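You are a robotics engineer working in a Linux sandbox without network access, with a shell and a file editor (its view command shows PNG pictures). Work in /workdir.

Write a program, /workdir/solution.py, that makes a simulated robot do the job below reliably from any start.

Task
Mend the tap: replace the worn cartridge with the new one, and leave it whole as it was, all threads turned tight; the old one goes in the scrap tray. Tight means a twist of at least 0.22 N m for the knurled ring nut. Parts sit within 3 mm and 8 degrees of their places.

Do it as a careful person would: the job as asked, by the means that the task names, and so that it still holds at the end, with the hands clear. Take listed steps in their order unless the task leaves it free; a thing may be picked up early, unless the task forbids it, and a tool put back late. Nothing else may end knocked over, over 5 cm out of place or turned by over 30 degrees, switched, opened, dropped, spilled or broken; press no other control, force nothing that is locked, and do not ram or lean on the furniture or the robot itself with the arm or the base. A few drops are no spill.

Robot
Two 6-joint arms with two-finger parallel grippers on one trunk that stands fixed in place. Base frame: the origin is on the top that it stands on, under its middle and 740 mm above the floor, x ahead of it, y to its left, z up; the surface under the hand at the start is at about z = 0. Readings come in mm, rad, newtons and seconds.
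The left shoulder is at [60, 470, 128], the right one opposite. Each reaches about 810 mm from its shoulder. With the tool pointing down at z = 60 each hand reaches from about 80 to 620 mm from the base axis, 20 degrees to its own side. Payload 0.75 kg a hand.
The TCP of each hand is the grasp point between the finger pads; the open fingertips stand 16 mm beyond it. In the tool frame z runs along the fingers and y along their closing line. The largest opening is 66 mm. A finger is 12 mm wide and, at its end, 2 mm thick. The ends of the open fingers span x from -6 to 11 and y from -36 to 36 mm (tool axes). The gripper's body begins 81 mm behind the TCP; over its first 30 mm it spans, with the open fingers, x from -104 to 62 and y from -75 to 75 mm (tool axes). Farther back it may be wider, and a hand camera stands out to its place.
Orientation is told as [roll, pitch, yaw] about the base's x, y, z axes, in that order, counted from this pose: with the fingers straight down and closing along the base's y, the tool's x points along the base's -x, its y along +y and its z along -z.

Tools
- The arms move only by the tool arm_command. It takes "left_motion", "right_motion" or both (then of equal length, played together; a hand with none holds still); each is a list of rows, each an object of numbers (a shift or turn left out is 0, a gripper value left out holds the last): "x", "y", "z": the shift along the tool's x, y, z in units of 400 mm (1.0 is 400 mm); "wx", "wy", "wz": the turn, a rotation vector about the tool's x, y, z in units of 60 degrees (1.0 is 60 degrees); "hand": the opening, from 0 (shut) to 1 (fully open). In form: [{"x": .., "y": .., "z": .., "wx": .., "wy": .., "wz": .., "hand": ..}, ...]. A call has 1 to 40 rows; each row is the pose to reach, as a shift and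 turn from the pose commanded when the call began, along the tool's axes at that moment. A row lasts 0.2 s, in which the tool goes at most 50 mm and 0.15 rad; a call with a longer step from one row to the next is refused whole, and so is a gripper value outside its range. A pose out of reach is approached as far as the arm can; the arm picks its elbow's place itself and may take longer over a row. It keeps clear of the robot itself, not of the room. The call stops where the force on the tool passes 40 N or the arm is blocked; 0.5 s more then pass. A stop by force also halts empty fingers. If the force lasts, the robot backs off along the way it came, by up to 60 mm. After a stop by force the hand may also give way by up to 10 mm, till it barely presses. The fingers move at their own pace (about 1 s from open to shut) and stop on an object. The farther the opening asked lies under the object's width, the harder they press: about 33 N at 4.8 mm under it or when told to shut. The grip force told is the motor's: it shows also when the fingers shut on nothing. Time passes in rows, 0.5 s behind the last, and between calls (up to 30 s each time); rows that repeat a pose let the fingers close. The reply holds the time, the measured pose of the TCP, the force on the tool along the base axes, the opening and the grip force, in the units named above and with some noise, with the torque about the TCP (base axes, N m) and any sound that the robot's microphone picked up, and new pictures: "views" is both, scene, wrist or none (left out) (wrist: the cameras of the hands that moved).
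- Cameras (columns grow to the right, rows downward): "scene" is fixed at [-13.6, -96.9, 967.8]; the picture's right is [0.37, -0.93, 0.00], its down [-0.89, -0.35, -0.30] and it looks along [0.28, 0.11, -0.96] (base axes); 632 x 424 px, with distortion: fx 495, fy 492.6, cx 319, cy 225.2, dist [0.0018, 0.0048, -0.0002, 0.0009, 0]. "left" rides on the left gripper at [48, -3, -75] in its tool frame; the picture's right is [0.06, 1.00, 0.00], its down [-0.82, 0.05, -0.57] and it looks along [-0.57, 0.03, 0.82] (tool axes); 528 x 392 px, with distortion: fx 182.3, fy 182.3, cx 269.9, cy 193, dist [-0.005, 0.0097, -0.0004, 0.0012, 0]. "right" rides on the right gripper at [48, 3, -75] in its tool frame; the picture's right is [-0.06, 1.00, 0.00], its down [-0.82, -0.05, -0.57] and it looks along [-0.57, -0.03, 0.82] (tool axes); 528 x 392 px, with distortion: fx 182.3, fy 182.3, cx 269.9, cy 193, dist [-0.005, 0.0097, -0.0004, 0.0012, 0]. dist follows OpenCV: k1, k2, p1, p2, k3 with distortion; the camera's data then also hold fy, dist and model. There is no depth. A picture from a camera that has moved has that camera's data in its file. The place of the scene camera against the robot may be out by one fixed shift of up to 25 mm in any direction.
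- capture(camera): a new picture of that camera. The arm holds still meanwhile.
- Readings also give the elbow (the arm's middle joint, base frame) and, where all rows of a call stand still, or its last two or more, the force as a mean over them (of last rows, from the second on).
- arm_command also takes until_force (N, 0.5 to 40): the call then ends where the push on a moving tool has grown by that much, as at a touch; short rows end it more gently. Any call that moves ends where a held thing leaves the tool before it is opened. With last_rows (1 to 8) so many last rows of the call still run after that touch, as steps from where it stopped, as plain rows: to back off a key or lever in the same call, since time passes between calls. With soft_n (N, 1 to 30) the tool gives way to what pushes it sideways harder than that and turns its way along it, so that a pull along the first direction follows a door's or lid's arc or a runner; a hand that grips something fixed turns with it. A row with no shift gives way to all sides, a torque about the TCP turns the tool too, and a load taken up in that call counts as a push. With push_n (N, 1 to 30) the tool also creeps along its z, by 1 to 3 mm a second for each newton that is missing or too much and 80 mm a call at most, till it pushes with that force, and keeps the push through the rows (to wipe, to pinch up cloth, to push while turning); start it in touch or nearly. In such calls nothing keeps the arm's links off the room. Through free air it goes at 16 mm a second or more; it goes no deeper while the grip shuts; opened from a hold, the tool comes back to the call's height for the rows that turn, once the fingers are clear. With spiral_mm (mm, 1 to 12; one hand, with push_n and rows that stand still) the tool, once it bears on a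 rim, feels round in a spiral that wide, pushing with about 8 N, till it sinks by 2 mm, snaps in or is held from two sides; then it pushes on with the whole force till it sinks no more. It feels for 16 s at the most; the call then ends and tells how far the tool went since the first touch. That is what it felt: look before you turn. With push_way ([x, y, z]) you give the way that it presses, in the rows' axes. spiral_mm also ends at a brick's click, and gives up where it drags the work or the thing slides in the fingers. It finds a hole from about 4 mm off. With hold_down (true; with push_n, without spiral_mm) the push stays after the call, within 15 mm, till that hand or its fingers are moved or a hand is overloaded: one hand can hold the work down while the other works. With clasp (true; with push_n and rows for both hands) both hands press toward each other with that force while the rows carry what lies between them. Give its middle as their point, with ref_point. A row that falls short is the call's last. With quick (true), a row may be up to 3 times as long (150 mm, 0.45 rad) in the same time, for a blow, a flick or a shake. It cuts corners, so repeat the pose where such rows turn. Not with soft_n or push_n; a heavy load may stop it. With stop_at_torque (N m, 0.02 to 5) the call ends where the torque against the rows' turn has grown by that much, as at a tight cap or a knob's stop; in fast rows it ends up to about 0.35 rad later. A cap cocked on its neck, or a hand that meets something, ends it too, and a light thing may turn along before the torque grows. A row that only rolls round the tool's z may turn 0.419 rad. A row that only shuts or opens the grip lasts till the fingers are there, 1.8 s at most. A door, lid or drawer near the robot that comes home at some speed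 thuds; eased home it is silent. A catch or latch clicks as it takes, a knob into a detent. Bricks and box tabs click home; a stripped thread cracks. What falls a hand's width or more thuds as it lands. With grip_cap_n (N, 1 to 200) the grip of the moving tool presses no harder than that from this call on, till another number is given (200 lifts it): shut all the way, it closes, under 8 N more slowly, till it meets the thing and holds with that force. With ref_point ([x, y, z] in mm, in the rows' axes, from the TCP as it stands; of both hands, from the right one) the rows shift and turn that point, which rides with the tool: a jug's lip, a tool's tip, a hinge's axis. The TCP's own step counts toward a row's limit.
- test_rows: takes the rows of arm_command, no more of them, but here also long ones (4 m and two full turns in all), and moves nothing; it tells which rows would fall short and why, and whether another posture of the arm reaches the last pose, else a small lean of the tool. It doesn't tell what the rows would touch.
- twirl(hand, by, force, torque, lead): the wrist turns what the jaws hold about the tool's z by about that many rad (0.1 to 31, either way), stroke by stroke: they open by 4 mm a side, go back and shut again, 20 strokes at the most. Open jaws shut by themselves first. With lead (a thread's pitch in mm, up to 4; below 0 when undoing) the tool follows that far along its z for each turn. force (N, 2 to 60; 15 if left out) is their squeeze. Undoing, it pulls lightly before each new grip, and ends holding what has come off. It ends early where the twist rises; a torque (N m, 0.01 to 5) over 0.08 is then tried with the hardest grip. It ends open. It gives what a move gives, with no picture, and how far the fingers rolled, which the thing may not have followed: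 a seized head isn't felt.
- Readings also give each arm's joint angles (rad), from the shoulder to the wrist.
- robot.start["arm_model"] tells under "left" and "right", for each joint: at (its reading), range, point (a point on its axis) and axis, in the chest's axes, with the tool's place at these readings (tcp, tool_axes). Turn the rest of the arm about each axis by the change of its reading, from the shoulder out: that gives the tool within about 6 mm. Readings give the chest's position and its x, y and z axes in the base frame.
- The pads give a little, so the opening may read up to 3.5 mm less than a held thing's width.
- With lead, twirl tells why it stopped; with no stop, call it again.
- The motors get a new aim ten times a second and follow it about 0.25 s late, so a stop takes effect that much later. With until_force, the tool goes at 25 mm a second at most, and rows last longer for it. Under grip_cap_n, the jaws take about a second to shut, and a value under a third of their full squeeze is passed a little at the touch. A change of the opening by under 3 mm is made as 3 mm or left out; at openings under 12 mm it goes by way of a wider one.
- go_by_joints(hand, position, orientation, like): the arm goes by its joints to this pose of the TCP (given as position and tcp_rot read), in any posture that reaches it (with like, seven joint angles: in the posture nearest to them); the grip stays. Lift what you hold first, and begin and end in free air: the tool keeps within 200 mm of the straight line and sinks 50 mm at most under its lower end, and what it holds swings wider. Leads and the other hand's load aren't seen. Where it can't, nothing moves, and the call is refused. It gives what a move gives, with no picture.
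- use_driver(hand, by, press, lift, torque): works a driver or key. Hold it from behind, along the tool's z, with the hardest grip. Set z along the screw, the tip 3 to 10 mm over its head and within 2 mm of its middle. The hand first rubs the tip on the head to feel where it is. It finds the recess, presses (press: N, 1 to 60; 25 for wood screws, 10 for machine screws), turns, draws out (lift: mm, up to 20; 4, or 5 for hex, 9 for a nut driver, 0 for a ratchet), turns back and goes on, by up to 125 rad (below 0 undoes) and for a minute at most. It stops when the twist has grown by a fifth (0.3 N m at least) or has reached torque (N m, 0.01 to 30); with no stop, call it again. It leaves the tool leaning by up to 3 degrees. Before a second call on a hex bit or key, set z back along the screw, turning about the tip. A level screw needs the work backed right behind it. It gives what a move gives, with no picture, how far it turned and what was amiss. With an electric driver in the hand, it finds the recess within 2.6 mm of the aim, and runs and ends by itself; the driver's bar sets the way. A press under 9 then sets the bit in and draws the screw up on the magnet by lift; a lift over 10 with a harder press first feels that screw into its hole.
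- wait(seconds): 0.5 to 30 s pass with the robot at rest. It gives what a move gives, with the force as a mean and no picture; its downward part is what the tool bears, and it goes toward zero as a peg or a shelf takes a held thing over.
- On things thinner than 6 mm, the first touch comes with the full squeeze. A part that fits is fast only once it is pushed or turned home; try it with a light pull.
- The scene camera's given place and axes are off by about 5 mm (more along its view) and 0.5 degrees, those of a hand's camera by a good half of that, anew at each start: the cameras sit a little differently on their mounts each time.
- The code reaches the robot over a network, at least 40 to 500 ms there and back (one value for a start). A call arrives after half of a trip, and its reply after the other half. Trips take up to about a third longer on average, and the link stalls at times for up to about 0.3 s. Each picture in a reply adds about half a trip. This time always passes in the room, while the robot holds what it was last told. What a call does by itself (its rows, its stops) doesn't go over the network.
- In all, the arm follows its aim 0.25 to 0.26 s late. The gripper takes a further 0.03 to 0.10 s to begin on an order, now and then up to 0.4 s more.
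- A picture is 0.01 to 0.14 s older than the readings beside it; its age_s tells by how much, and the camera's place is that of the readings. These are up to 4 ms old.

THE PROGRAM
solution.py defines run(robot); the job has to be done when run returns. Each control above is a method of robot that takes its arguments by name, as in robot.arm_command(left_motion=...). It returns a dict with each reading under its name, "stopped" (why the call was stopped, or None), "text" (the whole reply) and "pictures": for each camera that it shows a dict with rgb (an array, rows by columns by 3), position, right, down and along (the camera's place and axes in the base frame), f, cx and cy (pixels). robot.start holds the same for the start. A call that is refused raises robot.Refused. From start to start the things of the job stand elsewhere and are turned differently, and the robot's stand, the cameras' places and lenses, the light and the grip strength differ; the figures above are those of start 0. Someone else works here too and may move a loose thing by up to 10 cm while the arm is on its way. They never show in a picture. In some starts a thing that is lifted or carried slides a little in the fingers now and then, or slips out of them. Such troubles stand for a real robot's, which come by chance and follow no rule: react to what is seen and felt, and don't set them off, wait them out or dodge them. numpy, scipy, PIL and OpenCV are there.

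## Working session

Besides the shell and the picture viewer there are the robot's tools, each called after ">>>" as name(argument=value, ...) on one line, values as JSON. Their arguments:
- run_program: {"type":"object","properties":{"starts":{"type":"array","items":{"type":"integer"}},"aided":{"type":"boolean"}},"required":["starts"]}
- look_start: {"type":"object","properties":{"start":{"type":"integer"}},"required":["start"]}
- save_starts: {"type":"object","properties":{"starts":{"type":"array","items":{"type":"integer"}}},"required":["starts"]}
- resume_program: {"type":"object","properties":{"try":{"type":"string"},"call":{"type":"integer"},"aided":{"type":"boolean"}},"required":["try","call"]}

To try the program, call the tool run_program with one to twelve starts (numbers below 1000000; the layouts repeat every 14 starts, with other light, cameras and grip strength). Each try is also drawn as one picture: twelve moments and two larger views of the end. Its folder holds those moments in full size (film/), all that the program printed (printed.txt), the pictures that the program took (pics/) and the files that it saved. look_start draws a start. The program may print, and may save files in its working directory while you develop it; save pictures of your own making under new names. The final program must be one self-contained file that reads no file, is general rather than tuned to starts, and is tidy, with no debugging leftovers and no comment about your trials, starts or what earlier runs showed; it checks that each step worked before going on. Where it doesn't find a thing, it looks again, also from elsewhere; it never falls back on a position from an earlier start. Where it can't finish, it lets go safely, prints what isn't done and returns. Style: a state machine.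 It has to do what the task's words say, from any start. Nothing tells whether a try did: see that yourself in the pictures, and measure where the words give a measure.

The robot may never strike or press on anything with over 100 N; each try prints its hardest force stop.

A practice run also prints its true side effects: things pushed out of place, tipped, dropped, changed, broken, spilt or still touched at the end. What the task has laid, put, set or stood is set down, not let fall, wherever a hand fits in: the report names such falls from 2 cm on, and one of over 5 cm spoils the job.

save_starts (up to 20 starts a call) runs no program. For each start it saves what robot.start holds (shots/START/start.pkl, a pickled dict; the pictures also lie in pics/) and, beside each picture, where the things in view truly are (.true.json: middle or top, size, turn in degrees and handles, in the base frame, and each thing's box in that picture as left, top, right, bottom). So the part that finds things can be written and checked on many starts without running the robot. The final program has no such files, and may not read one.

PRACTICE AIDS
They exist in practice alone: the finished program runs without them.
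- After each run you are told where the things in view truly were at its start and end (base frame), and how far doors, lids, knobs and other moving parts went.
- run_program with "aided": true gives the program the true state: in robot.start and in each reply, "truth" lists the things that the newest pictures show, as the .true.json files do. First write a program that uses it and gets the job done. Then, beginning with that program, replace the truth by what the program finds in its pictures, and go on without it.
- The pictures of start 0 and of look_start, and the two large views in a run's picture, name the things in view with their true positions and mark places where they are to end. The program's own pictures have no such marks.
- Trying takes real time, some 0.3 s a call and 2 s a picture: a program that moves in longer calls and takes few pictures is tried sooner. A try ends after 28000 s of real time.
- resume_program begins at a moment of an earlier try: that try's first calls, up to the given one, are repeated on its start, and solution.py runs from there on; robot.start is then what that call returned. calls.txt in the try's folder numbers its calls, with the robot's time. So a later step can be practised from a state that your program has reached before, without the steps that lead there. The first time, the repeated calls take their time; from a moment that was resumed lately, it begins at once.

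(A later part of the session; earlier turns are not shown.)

```bash
cd /workdir && cat src/e_*.py
```

```text
# ---------------------------------------------------------------- the arms

JOINTS = [0, 1, 3, 4, 5, 6]
PLAY = np.array([3.0, 11.0, 7.0, 3.0, 3.0, 3.0]) * 1e-3
STIFFNESS = 2.6e5  # N mm a radian, of the shoulder and the elbow
ROLL_RANGE = 2.85


class Trouble(Exception):
    """A step did not work."""


class Chain:
    """The kinematics of one arm."""

    def __init__(self, start, side):
        model = start["arm_model"][side]
        chest = pose(start["chest position"], np.array(start["chest axes"]).T)
        u, _, vt = np.linalg.svd(np.array(model["tool_axes"]).T)
        self.rest = chest @ pose(model["tcp"], u @ vt)
        self.at = np.array(model["at"], float)[JOINTS]
        self.limits = np.array(model["range"], float)[JOINTS]
        self.points = carry(chest, np.array(model["point"])[JOINTS])
        self.axes = np.array(model["axis"])[JOINTS] @ chest[:3, :3].T
        self.axes /= np.linalg.norm(self.axes, axis=1)[:, None]
        self.shoulder, elbow, wrist = self.points[[1, 2, 4]]
        self.span = norm(elbow - self.shoulder) + norm(wrist - elbow)
        self.hand_length = norm(self.rest[:3, 3] - wrist)

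    def forward(self, joints):
        """The tool's pose and the Jacobian."""
        frame, points, axes = np.eye(4), [], []
        for point, axis, angle in zip(self.points, self.axes, joints - self.at):
            points.append(carry(frame, point))
            axes.append(frame[:3, :3] @ axis)
            rotation = turn(axis * angle)
            frame = frame @ pose(point - rotation @ point, rotation)
        tool, axes = frame @ self.rest, np.array(axes)
        return tool, np.vstack([np.cross(axes, tool[:3, 3] - np.array(points)).T, axes.T])

    def solve(self, goal):
        """The joint angles for a pose with the fingers pointing more or less down; None if there are none."""
        joints = self.at.copy()
        joints[0] += wrap(self.bearing(goal) - self.bearing(self.rest)) * self.axes[0, 2]
        for _ in range(30):
            tool, jacobian = self.forward(joints)
            twist = turn_of(tool[:3, :3].T @ goal[:3, :3])[2]
            if abs(twist) > 0.5:
                joints[5] += twist * (jacobian[3:, 5] @ tool[:3, 2])
                continue
            change = np.linalg.lstsq(jacobian, gap_between(tool, goal), rcond=None)[0]
            joints += change / max(1, np.abs(change).max() / 0.3)
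            if np.abs(change).max() < 1e-5:
                joints[5] = wrap(joints[5])
                return joints
        return None

    def bearing(self, tool):
        return heading(tool[:3, 3] - self.shoulder)

    def roll_of(self, tool):
        return wrap(yaw_of_hand(tool) - self.bearing(tool))

    def distance(self, point):
        return norm((point - self.shoulder)[:2])

    def ceiling(self, point):
        """The greatest height of the TCP over a point with the fingers down and the elbow still bent."""
        return self.shoulder[2] - self.hand_length + np.sqrt(max((self.span - 12) ** 2 - self.distance(point) ** 2, 0))

    def reaches(self, point, height):
        return self.distance(point) > 140 and self.ceiling(point) > height

    def allows(self, tool):
        """Whether the arm can stand at a pose with the wrist bent and no joint near the end of its range."""
        joints = self.solve(tool)
        return joints is not None and joints[4] > 0.4 and np.abs(joints[:, None] - self.limits).min() > 0.15 and \
            bool(np.all((joints > self.limits[:, 0]) & (joints < self.limits[:, 1])))

    def path(self, start, goal, pace):
        """Poses along a straight move that turns the way round that the wrist allows."""
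        shift, roll = goal[:3, 3] - start[:3, 3], self.roll_of(goal) - self.roll_of(start)

        def spin(t):
            return wrap(self.bearing(pose(start[:3, 3] + t * shift)) - self.bearing(start)) + t * roll

        lean = turn_of(turn(-spin(1) * UP) @ goal[:3, :3] @ start[:3, :3].T)
        rate = np.abs(np.diff([spin(t) for t in np.linspace(0, 1, 21)])).max() * 20 + norm(lean)
        count = int(np.ceil(max(norm(shift) / pace, rate / 0.125, 0.01)))
        return [pose(start[:3, 3] + t * shift, turn(spin(t) * UP) @ turn(t * lean) @ start[:3, :3])
                for t in np.cumsum([0, 0.5] + [1] * (count - 1) + [0.5]) / count]


class Link:
    """The robot's controls and its newest readings."""

    def __init__(self, robot):
        self.robot = robot
        self.readings = dict(robot.start)
        self.snapped = False

    def call(self, control, **arguments):
        reply = getattr(self.robot, control)(**arguments)
        self.readings.update(reply)
        self.snapped |= any(line.startswith("heard") and "snap" in line for line in reply.get("text", "").splitlines())
        return reply


class Arm:
    """One arm.  Its poses are true ones, as far as its errors have been measured."""

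    def __init__(self, link, side):
        self.link, self.side = link, side
        self.chain = Chain(link.robot.start, side)
        self.offsets, self.camera_tilt, self.slack = np.zeros(6), np.zeros(2), np.zeros(6)
        self.part, self.grasp, self.width = None, None, 0.0
        self.measured = False
        picture = Picture(link.robot.start["pictures"][side])
        self.stated_mount = inverse(self.reading) @ picture.place
        self.mount = fit_mount(picture, self.stated_mount, self.gap)

    def value(self, name):
        return np.array(self.link.readings[f"{self.side}_{name}"], float)

    @property
    def joints(self):
        return self.value("joint angles")[JOINTS]

    @property
    def gap(self):
        return float(self.value("finger_gap"))

    @property
    def reading(self):
        rotation = Rotation.from_euler("xyz", self.value("tcp_rot")).as_matrix() @ FINGERS_DOWN
        return pose(self.value("position"), rotation)

    @property
    def tool(self):
        return self.reading @ self.error(self.joints, self.offsets)

    @property
    def load(self):
        """The pose of the part in the hand."""
        return self.tool @ self.grasp

    def error(self, joints, offsets):
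        """The tool's true pose in the frame that is read."""
        return inverse(self.chain.forward(joints)[0]) @ self.chain.forward(joints + offsets)[0]

    def camera(self, tilt):
        """The camera's pose on the hand."""
        return nudge(np.r_[0, 0, 0, tilt, 0]) @ (self.stated_mount if self.mount is None else self.mount)

    def send(self, shifts, opening=None, **options):
        """Plays rows given as shifts and turns along the tool's axes; tells whether a stop that was asked for came."""
        rows = [dict(zip(("x", "y", "z", "wx", "wy", "wz"), map(float, np.r_[x[:3] / 400, x[3:] / (60 * DEG)])))
                for x in np.asarray(shifts, float)]
        if opening is not None:
            rows[0]["hand"] = float(np.clip(opening / OPEN, 0, 1))
        stopped = self.link.call("arm_command", **{f"{self.side}_motion": rows}, **options)["stopped"]
        if stopped:
            self.slack = np.zeros(6)
        if self.part and (self.gap < self.width - 7 or "left the tool" in (stopped or "")):
            raise Trouble(f"the {self.part.name} slipped in the fingers")
        if stopped and ("limit" in stopped or not {"until_force", "stop_at_torque", "push_n"} & set(options)):
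            raise Trouble(f"the {self.side} arm {stopped}")
        return bool(stopped)

    def follow(self, path):
        """Moves along a list of poses from the present one, leading each joint by the play that friction gives it."""
        joints, slack = self.joints, self.slack
        jacobian = self.chain.forward(joints)[1]
        aims = [moved(path[0], jacobian @ slack)]
        for before, frame in zip(path, path[1:]):
            change = np.linalg.lstsq(jacobian, gap_between(before, frame), rcond=None)[0]
            joints, slack = joints + change, np.clip(slack + 2 * change, -PLAY, PLAY)
            jacobian = self.chain.forward(joints)[1]
            stride = gap_between(aims[-1], moved(frame, jacobian @ slack))
            count = int(max(norm(stride[:3]) / 49, norm(stride[3:]) / 0.147)) + 1
            aims += [moved(aims[-1], stride * (k + 1) / count) for k in range(count)]
        while len(aims) > 1:
            shifts = [gap_between(np.eye(4), inverse(aims[0]) @ aim) for aim in aims[1:19]]
            self.send(shifts)
            aims = aims[len(shifts):]
        self.slack = slack

    def go(self, *goals, pace=40.0):
        """Moves in straight lines through some poses."""
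        path = [self.reading]
        for goal in goals:
            joints = self.chain.solve(goal)
            error = self.error(self.joints if joints is None else joints, self.offsets)
            path += self.chain.path(path[-1], goal @ inverse(error), pace)[1:]
        self.follow(path)

    def step(self, change, pace=10.0, **options):
        """Makes a small shift and turn, allowing for the play of the joints."""
        before, jacobian = self.reading, self.chain.forward(self.joints)[1]
        wanted = np.linalg.solve(self.chain.forward(self.joints + self.offsets)[1], change)
        asked = wanted + np.clip(np.abs(wanted) / 1.5e-3, 0, 1) * (np.sign(wanted) * PLAY - self.slack)
        x = (jacobian @ asked).reshape(2, 3) @ before[:3, :3]
        count = int(np.clip(np.ceil(max(norm(x[0]) / pace, norm(x[1]) / 0.1)), 1, 40))
        if self.send([x.ravel() * (k + 1) / count for k in range(count)], **options):
            return True
        done = np.linalg.solve(jacobian, gap_between(before, self.reading))
        self.slack = np.clip(self.slack + asked - done, -PLAY, PLAY)
        return False

    def settle(self, goal, side=1.3, height=2.0, lean=1.0, tries=5):
        """Steps to a pose till the TCP is within so many mm of it, and the lean within so many degrees.  What is
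        nearly right is left alone, as the joints stick and jump in small moves."""
        for _ in range(tries):
            miss = gap_between(self.tool, goal)
            errors = np.array([norm(miss[:2]) / side, abs(miss[2]) / height, norm(miss[3:5]) / DEG / lean, abs(miss[5]) / DEG / 1.5])
            if errors.max() < 1:
                return
            self.step(miss * np.repeat(errors > [0, 0.7, 0.8, 0.7], [2, 1, 2, 1]))

    def shift(self, way, pace=10.0, **options):
        return self.step(np.r_[way, 0, 0, 0], pace, **options)

    def roll(self, angle, pace=0.4, **options):
        """Turns about the tool's z: a positive angle is clockwise from above."""
        count = int(np.clip(np.ceil(abs(angle) / pace), 1, 40))
        angle = np.clip(angle, -count * pace, count * pace)
        return self.send([(0, 0, 0, 0, 0, angle * (k + 1) / count) for k in range(count)], **options)

    def press(self, force, way, depth):
        """Pushes along a way till a force is felt, something snaps or the hand has sunk by depth; then eases off.
        The soft joints are wound up just as that force bends them, which keeps the hand from straying sideways."""
        start = aim = self.reading
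        bend = self.chain.forward(self.joints)[1][:3].T @ way / STIFFNESS
        wound = sunk = 0.0
        for count in range(16):
            felt = -self.value("contact_force") @ way
            before, sunk = sunk, (self.reading - start)[:3, 3] @ way
            over = felt > force or sunk > depth or self.link.snapped or count == 15
            wound = 0 if over else wound + np.clip(force + 2 - felt, 3, 7) * (sunk - before < 2.5)
            goal = pose(sunk * way) @ start @ self.error(self.joints, wound * bend)
            change, aim = gap_between(np.eye(4), inverse(aim) @ goal), goal
            self.send([change * share for share in (0.3, 0.65, 1, 1)])
            if over:
                return

    def open(self, gap=OPEN):
        self.part = None
        self.send([np.zeros(6)], gap)

    def close_on(self, part, frame):
        """Grips a part that is at a known pose."""
        grasp = inverse(self.tool) @ frame
        width = part.height if abs(grasp[1, 2]) > 0.7 else 2 * part.radius
        self.send([np.zeros(6)], 0)
        if not -5 < self.gap - width < 1.5:
            raise Trouble(f"the fingers did not close on the {part.name}")
        self.part, self.grasp, self.width = part, inverse(self.tool) @ frame, self.gap
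        self.grasp[1, 3] -= carry(self.grasp, part.middle)[1]

    def look(self, screens=()):
        """A view through the hand's camera, taken at rest.  It shows anew how the part sits in the fingers."""
        self.send([np.zeros(6)], views="wrist")
        picture = Picture(self.link.readings["pictures"][self.side])
        if self.mount is None and self.gap > OPEN - 2:
            self.mount = fit_mount(picture, self.stated_mount, self.gap)
        view = View(picture, self.tool @ self.camera(self.camera_tilt), self.tool, self.gap)
        view.arm, view.joints, view.reading, view.screens = self, self.joints, self.reading, list(screens)
        if self.part:
            fit = find_held(view, self.part, self.grasp)
            view.shows_load = fit.share() > 0.45
            if view.shows_load:
                self.grasp = inverse(view.tool) @ fit.pose
            view.screens.append((self.part, self.load))
        return view


def calibrate(arms, tap, sightings):
    """Fits the arms' joint offsets and camera tilts, and the tap's place, to (view, fit) sightings of the tap."""

    def tap_at(x):
        return upright(tap[:3, 3] * [1, 1, 0] + np.r_[x[0], x[1], 0], heading(tap[:3, 0]) + x[2] * DEG)

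    def misses(x):
        errors = dict(zip(arms, x[3:].reshape(-1, 8) * DEG))
        out = [x[3:] / np.tile([1, 1, 1, 2.5, 1.5, 3, 0.5, 0.5], len(arms))]
        for view, fit in sightings:
            arm = view.arm
            seen = view.reading @ arm.error(view.joints, errors[arm][:6]) @ arm.camera(errors[arm][6:]) @ fit.frame
            miss = gap_between(seen @ pose(120 * UP), tap_at(x) @ pose(120 * UP))
            out.append(miss / np.repeat([1.0, 0.25 * DEG], 3) / max(1, norm(fit.frame[:3, 3]) / 280) ** 2)
        return np.concatenate(out)

    x = least_squares(misses, np.zeros(3 + 8 * len(arms)), loss="soft_l1", f_scale=2.0).x
    for arm, errors in zip(arms, x[3:].reshape(-1, 8) * DEG):
        arm.offsets, arm.camera_tilt = errors[:6], errors[6:]
    return tap_at(x)
```

```bash
cd /workdir && cat src/f_*.py
```

```text
# ---------------------------------------------------------------- the bench

def hand_points(gap=OPEN):
    """Points on the outside of the fingers and the gripper's body, in the tool frame."""
    points = [(x, y, -81) for x in (-104, -62, -20, 20, 62) for y in (-75, -38, 0, 38, 75)]
    points += [(62, 0, -65), (35, 0, -65)] + [(x, y, -200) for x in (-50, 50) for y in (-50, 50)]
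    for up in (0, 12, 25, 40, 60, 80):
        points += [(x, side * y, 16 - up) for side in (-1, 1) for x in (-6 - 0.15 * up, 11 + 0.25 * up)
                   for y in (gap / 2, gap / 2 + 3 + 0.4 * up)]
    return np.array(points, float)


def clears_table(tool, level=0.0):
    """Whether the hand keeps off the table; the farther from the TCP, the less surely its place is known."""
    points = hand_points()
    return bool(np.all(carry(tool, points)[:, 2] - level > 0.08 * np.linalg.norm(points - 16 * UP, axis=1) - 1.5))


def posts_of(shape, frame):
    """Upright posts (x, y, radius, top) that cover a shape."""
    x, y, radius, bottom, top = shape.solids.T
    middles, half = carry(frame, np.c_[x, y, (bottom + top) / 2]), (top - bottom) / 2
    sine, cosine = np.sin(lean_of(frame)), np.cos(lean_of(frame))
    return np.c_[middles[:, :2], np.hypot(radius, half * sine), middles[:, 2] + half * cosine + radius * sine]


def beside(points, posts):
    """How far each point lies to the side of each post."""
    return np.linalg.norm(points[..., None, :2] - posts[:, :2], axis=-1) - posts[:, 2]


def clearance(points, posts):
    """The least distance between some points and some posts; over all but the leading axes of the points."""
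    return np.maximum(beside(points, posts), points[..., None, 2] - posts[:, 3]).min((-1, -2))


def hand_on(frame, height, yaw, ahead=0.0):
    """The tool pose with the fingers down the axis of a thing at frame, and the TCP that high over its foot."""
    return frame @ hand_down(height * UP, yaw - heading(frame[:3, 0])) @ pose((-ahead, 0, 0))


def backed(tool, distance):
    return tool @ pose(-distance * UP)


def knees(heights):
    """A few indices such that straight lines between them keep over the heights, and close to them."""
    kept = [0]
    while kept[-1] < len(heights) - 1:
        first = kept[-1]
        for last in range(len(heights) - 1, first, -1):
            over = np.linspace(heights[first], heights[last], last - first + 1) - heights[first:last + 1]
            if over.min() > -2 and over.max() < 25:
                break
        kept.append(last)
    return kept


TRAY = Shape(None, [(x, y, 12, 0, 30) for x in np.linspace(-57, 57, 7) for y in np.linspace(-47, 47, 6)
                    if abs(x) > 50 or abs(y) > 40])
FOOT = Shape(None, [(x, y, 25, 0, 8) for x in (-60, -38, 0, 38, 60) for y in (-28, 0, 28) if abs(x) < 50 or y == 0])


class Bench:
    """What is known of the things on the table, and where that leaves room for a hand."""

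    def __init__(self, arms):
        self.parts = self.worn, self.new, self.nut, self.shroud, self.lever = tap_parts()
        self.stack = [self.worn, self.nut, self.shroud, self.lever]
        self.tap, self.tray, self.loose, self.views, self.lever_turn = None, None, {}, [], 0.0
        self.fixtures = [(0, 0, 55, 50), (-10, 0, 30, 900)]
        self.shoulders = [arm.chain.shoulder for arm in arms]
        for x, y, _ in self.shoulders:
            self.fixtures += [(x, y, 120, 35), (x, y, 62, 190)]

    def seat(self, part, rise=0.0):
        return self.tap @ upright((part.seat + rise) * UP, self.lever_turn * part.has_handle)

    def top(self):
        return max([NECK_TOP] + [part.seat + part.height for part in self.stack])

    def in_tray(self, point):
        return self.tray is not None and bool(np.all(np.abs(carry(inverse(self.tray), point)) < (58, 48, 40)))

    def things(self):
        """The (shape, pose) of the tap's pieces and the loose parts."""
        pieces = [] if self.tap is None else [(shape, self.tap @ at) for shape, at in tap_pieces(self.stack)]
        return pieces + list(self.loose.items())

    def posts(self, but=None):
        things = self.things() + [(FOOT, self.tap), (TRAY, self.tray)]
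        return np.vstack([self.fixtures] + [posts_of(shape, frame) for shape, frame in things
                                            if shape is not but and frame is not None])

    def rooms(self, tools, points, but=None):
        """How much room points that ride with the tool have at each of some poses."""
        posts = self.posts(but)
        return np.array([clearance(carry(tool, points), posts) for tool in tools])

    def review(self, view):
        """Keeps a new view, and finds again the parts that it shows to have been moved."""
        self.views = self.views[:3] + self.views[3:][-2:] + [view]
        for part, frame in list(self.loose.items()):
            if frame[2, 2] > 0.9 and view.without(part).share(carry(frame, part.face), TABLE) > 0.7:
                fit = find_part(view, part, frame[:3, 3], 130)
                if fit:
                    self.loose[part] = fit.pose
                    view.screens = [(shape, fit.pose if shape is part else at) for shape, at in view.screens]

    def bare(self, points):
        """Which points were bare table when they were last seen."""
        out = np.zeros(points.shape[:-1], bool)
        for view in self.views:
            out = np.where(view.shows(points), view.colour(points, TABLE) > 0.4, out)
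        return out

    def route(self, arm, goal):
        """Poses that take the hand over the things in between to a goal.  What it holds is kept low."""
        start, posts, points = arm.tool, self.posts(), hand_points(arm.gap)
        margin = 12 if arm.part else 16
        if arm.part:
            points = np.r_[points, carry(arm.grasp, arm.part.shell)]
        for end in (start, goal):
            room = np.maximum(beside(carry(end, points), posts), carry(end, points)[:, 2:] - posts[:, 3]).min(0)
            posts[:, 2] -= np.where(posts[:, 3] > 160, np.maximum(margin + 1 - room, 0), 0)
        floor = 0 if arm.part else min(start[2, 3], goal[2, 3])

        def leg(first, last):
            frames = np.array(arm.chain.path(first, last, 8))
            frames[:, 2, 3] = 0
            needs = []
            for frame in frames:
                placed = carry(frame, points)
                tops = np.where(beside(placed, posts) < margin, posts[:, 3], 4).max(1)
                needs.append(max(floor, (tops + margin - placed[:, 2]).max()))
            frames[:, 2, 3] = ndimage.maximum_filter1d(needs, 3)
            if any(frame[2, 3] > max(min(arm.chain.ceiling(frame[:3, 3]), 340), start[2, 3], goal[2, 3]) for frame in frames):
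                return None
            return list(frames[knees(frames[:, 2, 3])])

        def ways():
            yield [start, goal]
            for distance, share, way in grid([70, 140], [0.5, 0, 1], np.arange(8) * np.pi / 4):
                via = start[:3, 3] + share * (goal[:3, 3] - start[:3, 3]) + distance * along(way)
                if arm.chain.reaches(via, 200) and via[0] > 100:
                    bearing = heading(via - arm.chain.shoulder)
                    yield [start] + [hand_down(via, bearing + arm.chain.roll_of(end)) for end in (start, goal)] + [goal]

        for way in ways():
            stops = []
            for first, last in zip(way, way[1:]):
                more = leg(first, last)
                if more is None:
                    break
                stops += more
            else:
                stops = [start] + stops + [goal]
                if not arm.part:
                    stops[1][2, 3], stops[-2][2, 3] = max(stops[1][2, 3], start[2, 3]), max(stops[-2][2, 3], goal[2, 3])
                return [stop for before, stop in zip(stops, stops[1:]) if apart(before, stop) > 1]
        raise Trouble("there is no free way for the hand")

    def best_pose(self, arm, tools, merits, points, but=None, least=3.0):
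        """Of some tool poses, the one that the arm can take with the most merit and room; None if there is none."""
        rooms = self.rooms(tools, points, but)
        for k in np.argsort(-np.asarray(merits) - np.minimum(rooms, 22)):
            roll = ROLL_RANGE - 0.1 - 0.7 * lean_of(tools[k])
            if rooms[k] > least and abs(arm.chain.roll_of(tools[k])) < roll and arm.chain.allows(tools[k]):
                return tools[k]
        return None

    def view_yaw(self, arm):
        """The hand's yaw for work at the tap: from behind the spout the camera sees the most of it."""
        askew = steps(np.pi, 5 * DEG)
        tools = [hand_on(self.tap, self.top() + 40, heading(self.tap[:3, 0]) + each) for each in askew]
        tool = self.best_pose(arm, tools, -40 * np.abs(askew), hand_points(), least=10)
        if tool is None:
            raise Trouble("the hand can't get at the tap")
        return yaw_of_hand(tool)

    def stroke(self, arm):
        """The ends of the longest range of the wrist's roll in which the hand turns freely over the tap."""
        rolls = steps(2.7, 0.1)
        tools = [hand_on(self.tap, self.nut.seat + self.nut.grip, arm.chain.bearing(self.tap) + roll) for roll in rolls]
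        posts = np.array(self.fixtures)
        ranges, _ = ndimage.label([clearance(carry(tool, hand_points()), posts) > 10 for tool in tools])
        free = rolls[ranges == np.r_[0, np.bincount(ranges)[1:]].argmax()]
        return free.min(), free.max()

    def mounting(self, arm, height, yaw):
        """The tool pose at which the part in the hand is on the tap's axis, with its foot at a height."""
        onto = self.seat(arm.part, height - arm.part.seat)
        if not arm.part.has_handle:
            onto = level_with(upright((0, 0, 0), yaw - yaw_of_hand(arm.tool)) @ arm.load, onto)
        return onto @ inverse(arm.grasp)

    def can_mount(self, arm, yaw):
        """Whether the part sits well enough in the hand to be put on the tap."""
        part, tool = arm.part, self.mounting(arm, self.top() + 20, yaw)
        off, _, height = carry(inverse(arm.grasp), np.zeros(3)) @ turn(heading(arm.grasp[0, :3]) * UP)
        most_off, most_lean = (3, 3.5 * DEG) if part is self.nut else (8, 14 * DEG)
        return (abs(off) < most_off and abs(height - part.grip) < 9 and -arm.grasp[2, 2] > np.cos(most_lean)
                and abs(arm.chain.roll_of(tool)) < ROLL_RANGE and arm.chain.allows(tool)
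                and clearance(carry(tool, hand_points()), np.array(self.fixtures)) > 5)

    def grip(self, arm, part, frame):
        """The tool pose for taking a part off the table; None if there is none.  A part that doesn't stand
        upright is taken with a leaning hand, so that leaning the other way will turn it up."""
        if not arm.chain.reaches(frame[:3, 3], 110):
            return None
        axis, handle, present = frame[:3, 2], heading(frame[:3, 0]), yaw_of_hand(arm.tool)
        yaws, leans = present + steps(np.pi, 10 * DEG), np.arange(-48, 41, 8) * DEG
        if axis[2] > 0.7:
            askew = steps(30, 10) * DEG
            yaws = np.r_[handle + askew, handle + np.pi + askew] if part.has_handle else yaws
            tools = [hand_on(frame, part.grip, yaw, 0 if part is self.nut else 1.5) for yaw in yaws]
            merits = -2 * np.abs(wrap(yaws - present))
            if part.has_handle:
                roll = wrap(yaws - handle + heading(self.seat(part)[:3, 0]) - arm.chain.bearing(self.tap))
                merits = -15 * np.abs(wrap(yaws - handle)) - 60 * (np.abs(roll) > ROLL_RANGE - 0.1)
        else:
            if axis[2] > -0.7:
                yaws = heading(axis) + np.array([0, np.pi]) + part.has_handle * np.pi / 2
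                leans = [0.0] if part.has_handle or part is self.worn else leans
            elif part.has_handle:
                yaws = handle + np.array([38, -38, 142, -142]) * DEG
            centre = carry(frame, part.middle)
            centre[2] = max(centre[2], carry(frame, part.shell)[:, 2].min() + 17)
            tools = [hand_down(centre, yaw) @ nudge(np.r_[0, 0, 0, 0, lean, 0]) @ pose((-2.5, 0, -7))
                     for yaw in yaws for lean in leans]
            tools = [tool for tool in tools if clears_table(tool)
                     and not (part.has_handle and axis[2] < -0.7 and tool[:3, 2] @ frame[:3, 0] > 0.05)]
            merits = [-max(np.arccos(-tool[:3, 2] @ axis) / DEG, 55) - 2 * abs(wrap(yaw_of_hand(tool) - present))
                      for tool in tools]
        return self.best_pose(arm, tools, merits, hand_points(), part, -3.0)

    def placing(self, arm, spot):
        """The tool pose at which the part in the hand touches a spot, as nearly upright as the hand can lean
        it; None if there is no room."""
        part, way = arm.part, np.cross(arm.grasp[:3, 2], -UP)
        crooked = np.arccos(np.clip(-arm.grasp[2, 2], -1, 1))
        keep = crooked > (60 if part is self.worn else 165) * DEG
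        for lean in np.linspace(0 if keep else min(crooked, 56 * DEG), 0, 15):
            rotation = FINGERS_DOWN @ turn(way / (norm(way) + 1e-9) * lean)
            tool = part.resting(rotation @ arm.grasp[:3, :3]) @ inverse(arm.grasp)
            if lean < 8 * DEG or clears_table(tool):
                break
        yaws = yaw_of_hand(arm.tool) + steps(np.pi, 15 * DEG)
        tools = [upright(spot, yaw) @ tool for yaw in yaws]
        merits = -4 * np.abs(wrap(yaws - yaw_of_hand(arm.tool)))
        if part.has_handle:
            merits -= [15 * abs(wrap(heading((each @ arm.grasp)[:3, 0]) - heading(self.tap[:3, 0]))) for each in tools]
        points = np.r_[hand_points(arm.gap + 16), carry(arm.grasp, part.shell)]
        return self.best_pose(arm, tools, merits, points, least=0.0 if self.in_tray(spot) else 18.0)

    def free_spots(self, arms, near):
        """Bare places with room round them that each of these arms reaches, the best first.  What both of the
        robot's arms reach is kept free for handing things over."""
        cells = grid(np.arange(40, 520, 15.0), np.arange(-500, 501, 15.0), [0.0])
        cells = cells[[all(arm.chain.reaches(cell, 150) and arm.chain.distance(cell) > 220 for arm in arms) for cell in cells]]
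        posts, shared = self.posts(), np.max([np.linalg.norm((cells - each)[:, :2], axis=1) for each in self.shoulders], 0)
        rooms, headrooms = (beside(cells, some).min(1) for some in (posts, posts[posts[:, 3] > 110]))
        costs = np.linalg.norm((cells - near)[:, :2], axis=1) - 2.5 * np.minimum(rooms, 80) - np.minimum(headrooms, 130)
        costs += np.clip(640 - shared, 0, 60) * 1.5 * (len(set(arms)) == 1)
        cells = cells[[k for k in np.argsort(costs) if rooms[k] > 36 and not self.in_tray(cells[k])][:200]]
        return cells[self.bare(cells[:, None] + np.concatenate([spots(r, 0, 10) for r in (12, 30, 45)])).mean(1) > 0.95]
```

```bash
cd /workdir && sed -n 1,300p src/g_*.py
```

```text
# ---------------------------------------------------------------- the worker

class Worker:
    """The moves and looks that the steps of the job are made of.  main is the arm that works at the tap."""

    def __init__(self, robot):
        self.link = Link(robot)
        self.arms = [Arm(self.link, side) for side in ("left", "right")]
        self.bench = Bench(self.arms)
        self.arm = self.main = None
        self.sightings, self.scene_shift, self.tap_yaw = [], np.zeros(3), 0.0

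    def travel(self, goal):
        self.arm.go(*self.bench.route(self.arm, goal), pace=30 if self.arm.part else 45)

    def stand_aside(self, arm):
        side = np.sign(arm.chain.shoulder[1])
        goal = hand_down((220, 330 * side, 300), -side * np.pi / 2)
        if norm(gap_between(arm.tool, goal)[:3]) > 30:
            arm.go(*(self.bench.route(arm, goal) if self.bench.tap is not None else [goal]))

    def use(self, arm):
        """Changes over to an arm, whose errors are measured when it is first needed."""
        if self.arm not in (None, arm):
            self.stand_aside(self.arm)
        self.arm = arm
        if self.main and not arm.measured:
            foot = self.bench.tap[:3, 3]
            bearing = heading(foot - arm.chain.shoulder)
            while not arm.chain.reaches(foot, 225):
                foot = foot - 20 * along(bearing)
            self.measure([hand_down(foot + 215 * UP, bearing + roll) for roll in (-0.7, 0.7)])

    def measure(self, tools):
        """Looks at the tap from some poses, and fits the arms' errors to what is seen; gives the tap's pose."""
        arm, tap, pieces = self.arm, self.bench.tap, tap_pieces(self.bench.stack)
        for tool in tools:
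            self.travel(tool)
            view = arm.look(self.bench.loose.items())
            guess = view.best_of(pieces, tap, shifted(tap, grid(steps(14, 2), steps(14, 2), steps(12, 4))), 1.5)
            fit = view.fit(pieces, guess, view.tool, [3, 3, 3, 1, 1, 1.5], (5, 3, 2, 1.5))
            if fit.share(0) > 0.7 and fit.share() > 0.6:
                self.sightings.append((view, fit))
                tap = calibrate(self.arms, tap, self.sightings)
        arm.measured = True
        return tap

    def scene_view(self):
        picture = Picture(self.link.call("capture", camera="scene")["pictures"]["scene"])
        view = View(picture, pose(self.scene_shift) @ picture.place)
        view.screens = self.bench.things()
        return view

    def look(self):
        view = self.arm.look(self.bench.things())
        self.bench.review(view)
        return view

    def views_round(self, place):
        """Views of the table from more and more places, beginning near a point."""
        for point in [place * [1, 1, 0], None] + list(grid([330, 150], [-280, -90, 90, 280], [0.0])):
            if point is None:
                self.stand_aside(self.arm)
                yield self.scene_view()
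                continue
            arm = self.arm if self.arm.chain.reaches(point, 215) else min(self.arms, key=lambda each: each.chain.distance(point))
            for roll in (0, 2.1, -2.1):
                tool = hand_down(point + 205 * UP, heading(point - arm.chain.shoulder) + roll)
                if self.bench.best_pose(arm, [tool], [0], hand_points(), least=15) is not None:
                    self.use(arm)
                    self.travel(tool)
                    yield self.look()

    def sight_tap(self, view, stack):
        """Corrects the tap's pose by a view from close by."""
        fit = view.without(PLATE, BODY, *stack).fit(tap_pieces(stack), self.bench.tap, view.tool, [1, 1, 1, 0.25, 0.25, 0.6])
        if fit.share(0) > 0.6 and fit.count(0) > 20:
            self.bench.tap = fit.pose
        return fit

    def view_top(self):
        """Looks at the tap from above; gives the fit of its topmost part, or None if that isn't there."""
        bench, part = self.bench, self.bench.stack[-1]
        self.use(self.main)
        self.travel(hand_on(bench.tap, bench.top() + 36, self.tap_yaw))
        view = self.look()
        self.sight_tap(view, bench.stack[:-1])
        fit = find_on_tap(view, part, bench.seat(part))
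        if fit and abs(fit.rise) < 2:
            self.sight_tap(view, bench.stack)
            fit = find_on_tap(view, part, bench.seat(part))
        return fit

    def take_hold(self, part, frame, tool):
        """Brings the open hand round a part, along its fingers, and grips it."""
        arm = self.arm
        clear = backed(tool, 22 - carry(inverse(tool) @ frame, part.shell)[:, 2].min())
        arm.go(clear, pace=20)
        arm.settle(clear, side=2.5, height=5, lean=2, tries=2)
        arm.go(backed(tool, 7), pace=20)
        arm.settle(tool)
        arm.close_on(part, frame)

    def let_go(self):
        """Opens the fingers and draws the hand back off the part."""
        arm = self.arm
        clear = 30 - carry(arm.grasp, arm.part.shell)[:, 2].min()
        arm.open(min(OPEN, arm.width + 18))
        arm.go(backed(arm.tool, clear), pace=20)
        arm.open()

    def on_tap(self):
        """The position of the foot of the part in the hand, in the tap's axes."""
        return carry(inverse(self.bench.tap), self.arm.load[:3, 3])

    def slide_to(self, height, aim=(0, 0, 0)):
        """Moves the part in the hand along the tap's axis, or at aim from it, till its foot is at a height."""
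        arm, way = self.arm, np.sign(height - self.on_tap()[2])
        for _ in range(20):
            now = self.on_tap()[2]
            if (now - height) * way > -3:
                return
            goal = level_with(arm.load, self.bench.tap @ pose(aim + (now + np.clip(height - now, -10, 10)) * UP))
            arm.step(gap_between(arm.tool, goal @ inverse(arm.grasp)), pace=4)
        raise Trouble(f"the {arm.part.name} does not slide along the tap")

    def lower_on(self, aim):
        """Lowers the part in the hand, with its foot at aim from the tap's axis, till it is stopped; gives its foot's
        height.  Short steps one way keep the joints sliding, and press only lightly on a rim."""
        arm, part, stalls = self.arm, self.arm.part, 0
        self.slide_to(part.entry + 12, aim)
        self.sight_tap(self.look(), self.bench.stack)
        for _ in range(30):
            now, tap = self.on_tap(), self.bench.tap
            if stalls > 2 or now[2] < part.seat + 1.5:
                break
            guided = now[2] < part.entry - 4
            stride = min(6, now[2] - part.seat) if guided else 2.5
            goal = tap @ pose(now + np.clip(aim - now, -3, 3) * [1, 1, 0] * (not guided) - stride * UP)
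            goal = level_with(arm.load, goal) if lean_of(inverse(tap) @ arm.load) > 0.9 * DEG else pose(goal[:3, 3], arm.load[:3, :3])
            arm.step(gap_between(arm.tool, goal @ inverse(arm.grasp)))
            stalls = stalls + 1 if now[2] - self.on_tap()[2] < 0.3 * stride else 0
        return self.on_tap()[2]

    def set_down(self, spot):
        """Lowers the part in the hand onto a spot till it is felt to touch, and lets go."""
        arm, part, tool = self.arm, self.arm.part, self.bench.placing(self.arm, spot)
        if tool is None:
            raise Trouble(f"there is no room for the {part.name}")
        self.travel(pose(14 * UP) @ tool)
        arm.settle(pose(9 * UP) @ tool, side=4, height=4, lean=1.5, tries=2)
        for _ in range(5):
            before = arm.tool[2, 3] - tool[2, 3]
            touched = arm.shift(-(max(before, 0) + 9) * UP, pace=3, until_force=5)
            height = arm.tool[2, 3] - tool[2, 3]
            if touched and (height < 2.5 or before - height < 0.7 and height < 15):
                break
        else:
            raise Trouble(f"the {part.name} did not come down on the table")
        frame = pose(-height * UP) @ arm.load
        self.bench.loose[part] = level_with(frame, upright(np.r_[frame[:2, 3], spot[2]])) if frame[2, 2] > 0.9 else frame
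        self.let_go()

    def grip_nut(self, frame, roll):
        """Grips the ring nut on the tap, anew if it is in the hand, with the wrist rolled so far."""
        arm, nut = self.arm, self.bench.nut
        yaw = arm.chain.bearing(frame) + roll
        if not arm.part:
            self.travel(hand_on(self.bench.tap, self.bench.top() + 30, yaw))
            return self.take_hold(nut, frame, hand_on(frame, nut.grip, yaw))
        arm.open()
        arm.roll(arm.chain.roll_of(arm.tool) - roll)
        arm.settle(hand_on(frame, nut.grip, yaw))
        arm.close_on(nut, frame)

    def lifts(self):
        """Tries with a light pull whether the nut in the hand is off its thread; leaves it lifted if it is."""
        arm, low = self.arm, self.arm.tool[2, 3]
        for _ in range(3):
            arm.shift(6 * self.bench.tap[:3, 2], pace=3)
            if arm.tool[2, 3] - low > 5:
                return True
            if arm.value("contact_force")[2] < -12:
                break
        arm.shift((low - arm.tool[2, 3] - 2) * UP, pace=3)
        return False

    def turn_tight(self, last):
        """Turns the nut in the hand on till the wrist's roll is last; tells whether it got tight before that."""
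        arm = self.arm
        for _ in range(8):
            left = arm.chain.roll_of(arm.tool) - last
            if left < 0.15:
                break
            if arm.roll(left, pace=0.07, stop_at_torque=0.15):
                twists = []
                while len(twists) < (20 if max(twists, default=0) > TWIST / 2 else 12):
                    arm.send([(0, 0, 0, 0, 0, 0.015)] * 4)
                    twists.append(arm.value("wrist_torque")[2])
                    if twists[-1] > TWIST or max(twists) > max(LEAST_TWIST, twists[-1] + 0.06):
                        break
                if max(twists) > LEAST_TWIST:
                    print(f"    the ring nut took a twist of {max(twists):.2f} N m")
                    return True
        return False


# ---------------------------------------------------------------- the job

class Job(Worker):
    """The state machine.  Each state is a method that returns the next one."""

    def __init__(self, robot):
        super().__init__(robot)
        self.part, self.done, self.last_place = None, set(), np.array([250.0, 0, 0])
        self.pushes = Counter()

    def run(self):
        state, setbacks = self.survey, Counter()
        for _ in range(150):
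            print(f"{self.link.readings['t']:6.0f} s  {state.__name__} {self.part.name if self.part else ''}")
            try:
                state = state()
            except (Trouble, self.link.robot.Refused) as trouble:
                print(f"Setback: {trouble}")
                setbacks[state.__name__, self.part] += 1
                state = self.recover if max(setbacks.values()) < 5 else None
            if state is None:
                break
        self.withdraw()

    def survey(self):
        """Finds the tap, and measures the errors of the arms on it."""
        bench = self.bench
        for arm in self.arms:
            self.stand_aside(arm)
        scene, wrists = self.scene_view(), [arm.look() for arm in self.arms]
        afar = [(view, fit) for view in wrists for fit in [fit_tap_afresh(view, bench.stack)] if fit]
        for lead in [fit.pose for _, fit in afar] + [box for _, box in find_boxes(scene, 120, 100, 8, SLATE, 4)]:
            foot = lead[:3, 3] * [1, 1, 0]
            arm = min(self.arms, key=lambda each: each.chain.distance(foot))
            if not arm.chain.reaches(foot, 230) or norm(foot) < 100:
                continue
            self.use(arm)
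            across = min((heading(lead[:3, 0]) + side * np.pi / 2 for side in (-1, 1)),
                         key=lambda yaw: abs(arm.chain.roll_of(hand_down(foot, yaw))))
            arm.go(hand_down(foot + min(260, arm.chain.ceiling(foot)) * UP, across))
            view = arm.look()
            fit = fit_tap_afresh(view, bench.stack)
            if fit:
                break
        else:
            raise Trouble("the tap is not found")
        self.sightings = [(view, fit)]
        bench.tap = calibrate(self.arms, fit.pose, self.sightings)
        self.sightings += [(far, seen) for far, seen in afar if apart(seen.pose, fit.pose) < 80]
        self.tap_yaw = bench.view_yaw(arm)
        low, high = bench.stroke(arm)
        rolls = sorted(np.clip([-1.8, 0, 1.8], low, high), key=lambda roll: -abs(wrap(self.tap_yaw - arm.chain.bearing(bench.tap)) - roll))
        yaws = [arm.chain.bearing(bench.tap) + roll for roll in rolls[:2]] + [self.tap_yaw]
        bench.tap = self.measure([hand_on(bench.tap, 215, yaw) for yaw in yaws])
        for view in wrists:
            view.tool = view.reading @ view.arm.error(view.joints, view.arm.offsets)
            view.place = view.tool @ view.arm.camera(view.arm.camera_tilt)
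        frames = shifted(bench.tap, grid(steps(42, 2), steps(42, 2), [0.0]))
        self.scene_shift = bench.tap[:3, 3] - scene.best_of(tap_pieces(bench.stack), bench.tap, frames, 1.5)[:3, 3]
        scene.place = pose(self.scene_shift) @ scene.place
        self.main, bench.views = arm, wrists + [scene]
        return self.take_stock

    def take_stock(self):
        """Notes where the other things are, and how the lever stands."""
        bench = self.bench
        for view in bench.views:
            view.screens = bench.things()
        bench.fixtures += find_leaflet(bench.views[-1])
        fits = [fit for fit in (find_part(view, bench.new, self.last_place, 400) for view in bench.views) if fit]
        if fits:
            bench.loose[bench.new] = upright(max(fits, key=lambda fit: fit.score).pose[:3, 3] * [1, 1, 0])
        bench.tray = find_tray(*bench.views)
        fit = self.view_top()
        if fit:
            bench.lever_turn = wrap(heading(fit.pose[:3, 0]) - heading(bench.tap[:3, 0]))
        return self.choose

    def choose(self):
        """Picks the part to deal with next, and what to do with it."""
        bench = self.bench
        for self.part in bench.parts:
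            if self.part not in bench.stack and self.part not in bench.loose:
                return self.search
        if bench.tray is None:
            return self.search_tray
        if bench.worn in bench.stack:
            self.part = bench.stack[-1]
            return self.unscrew if self.part is bench.nut else self.take_off
        self.part = next((part for part in bench.parts if part not in self.done), None)
        if self.part is None:
```

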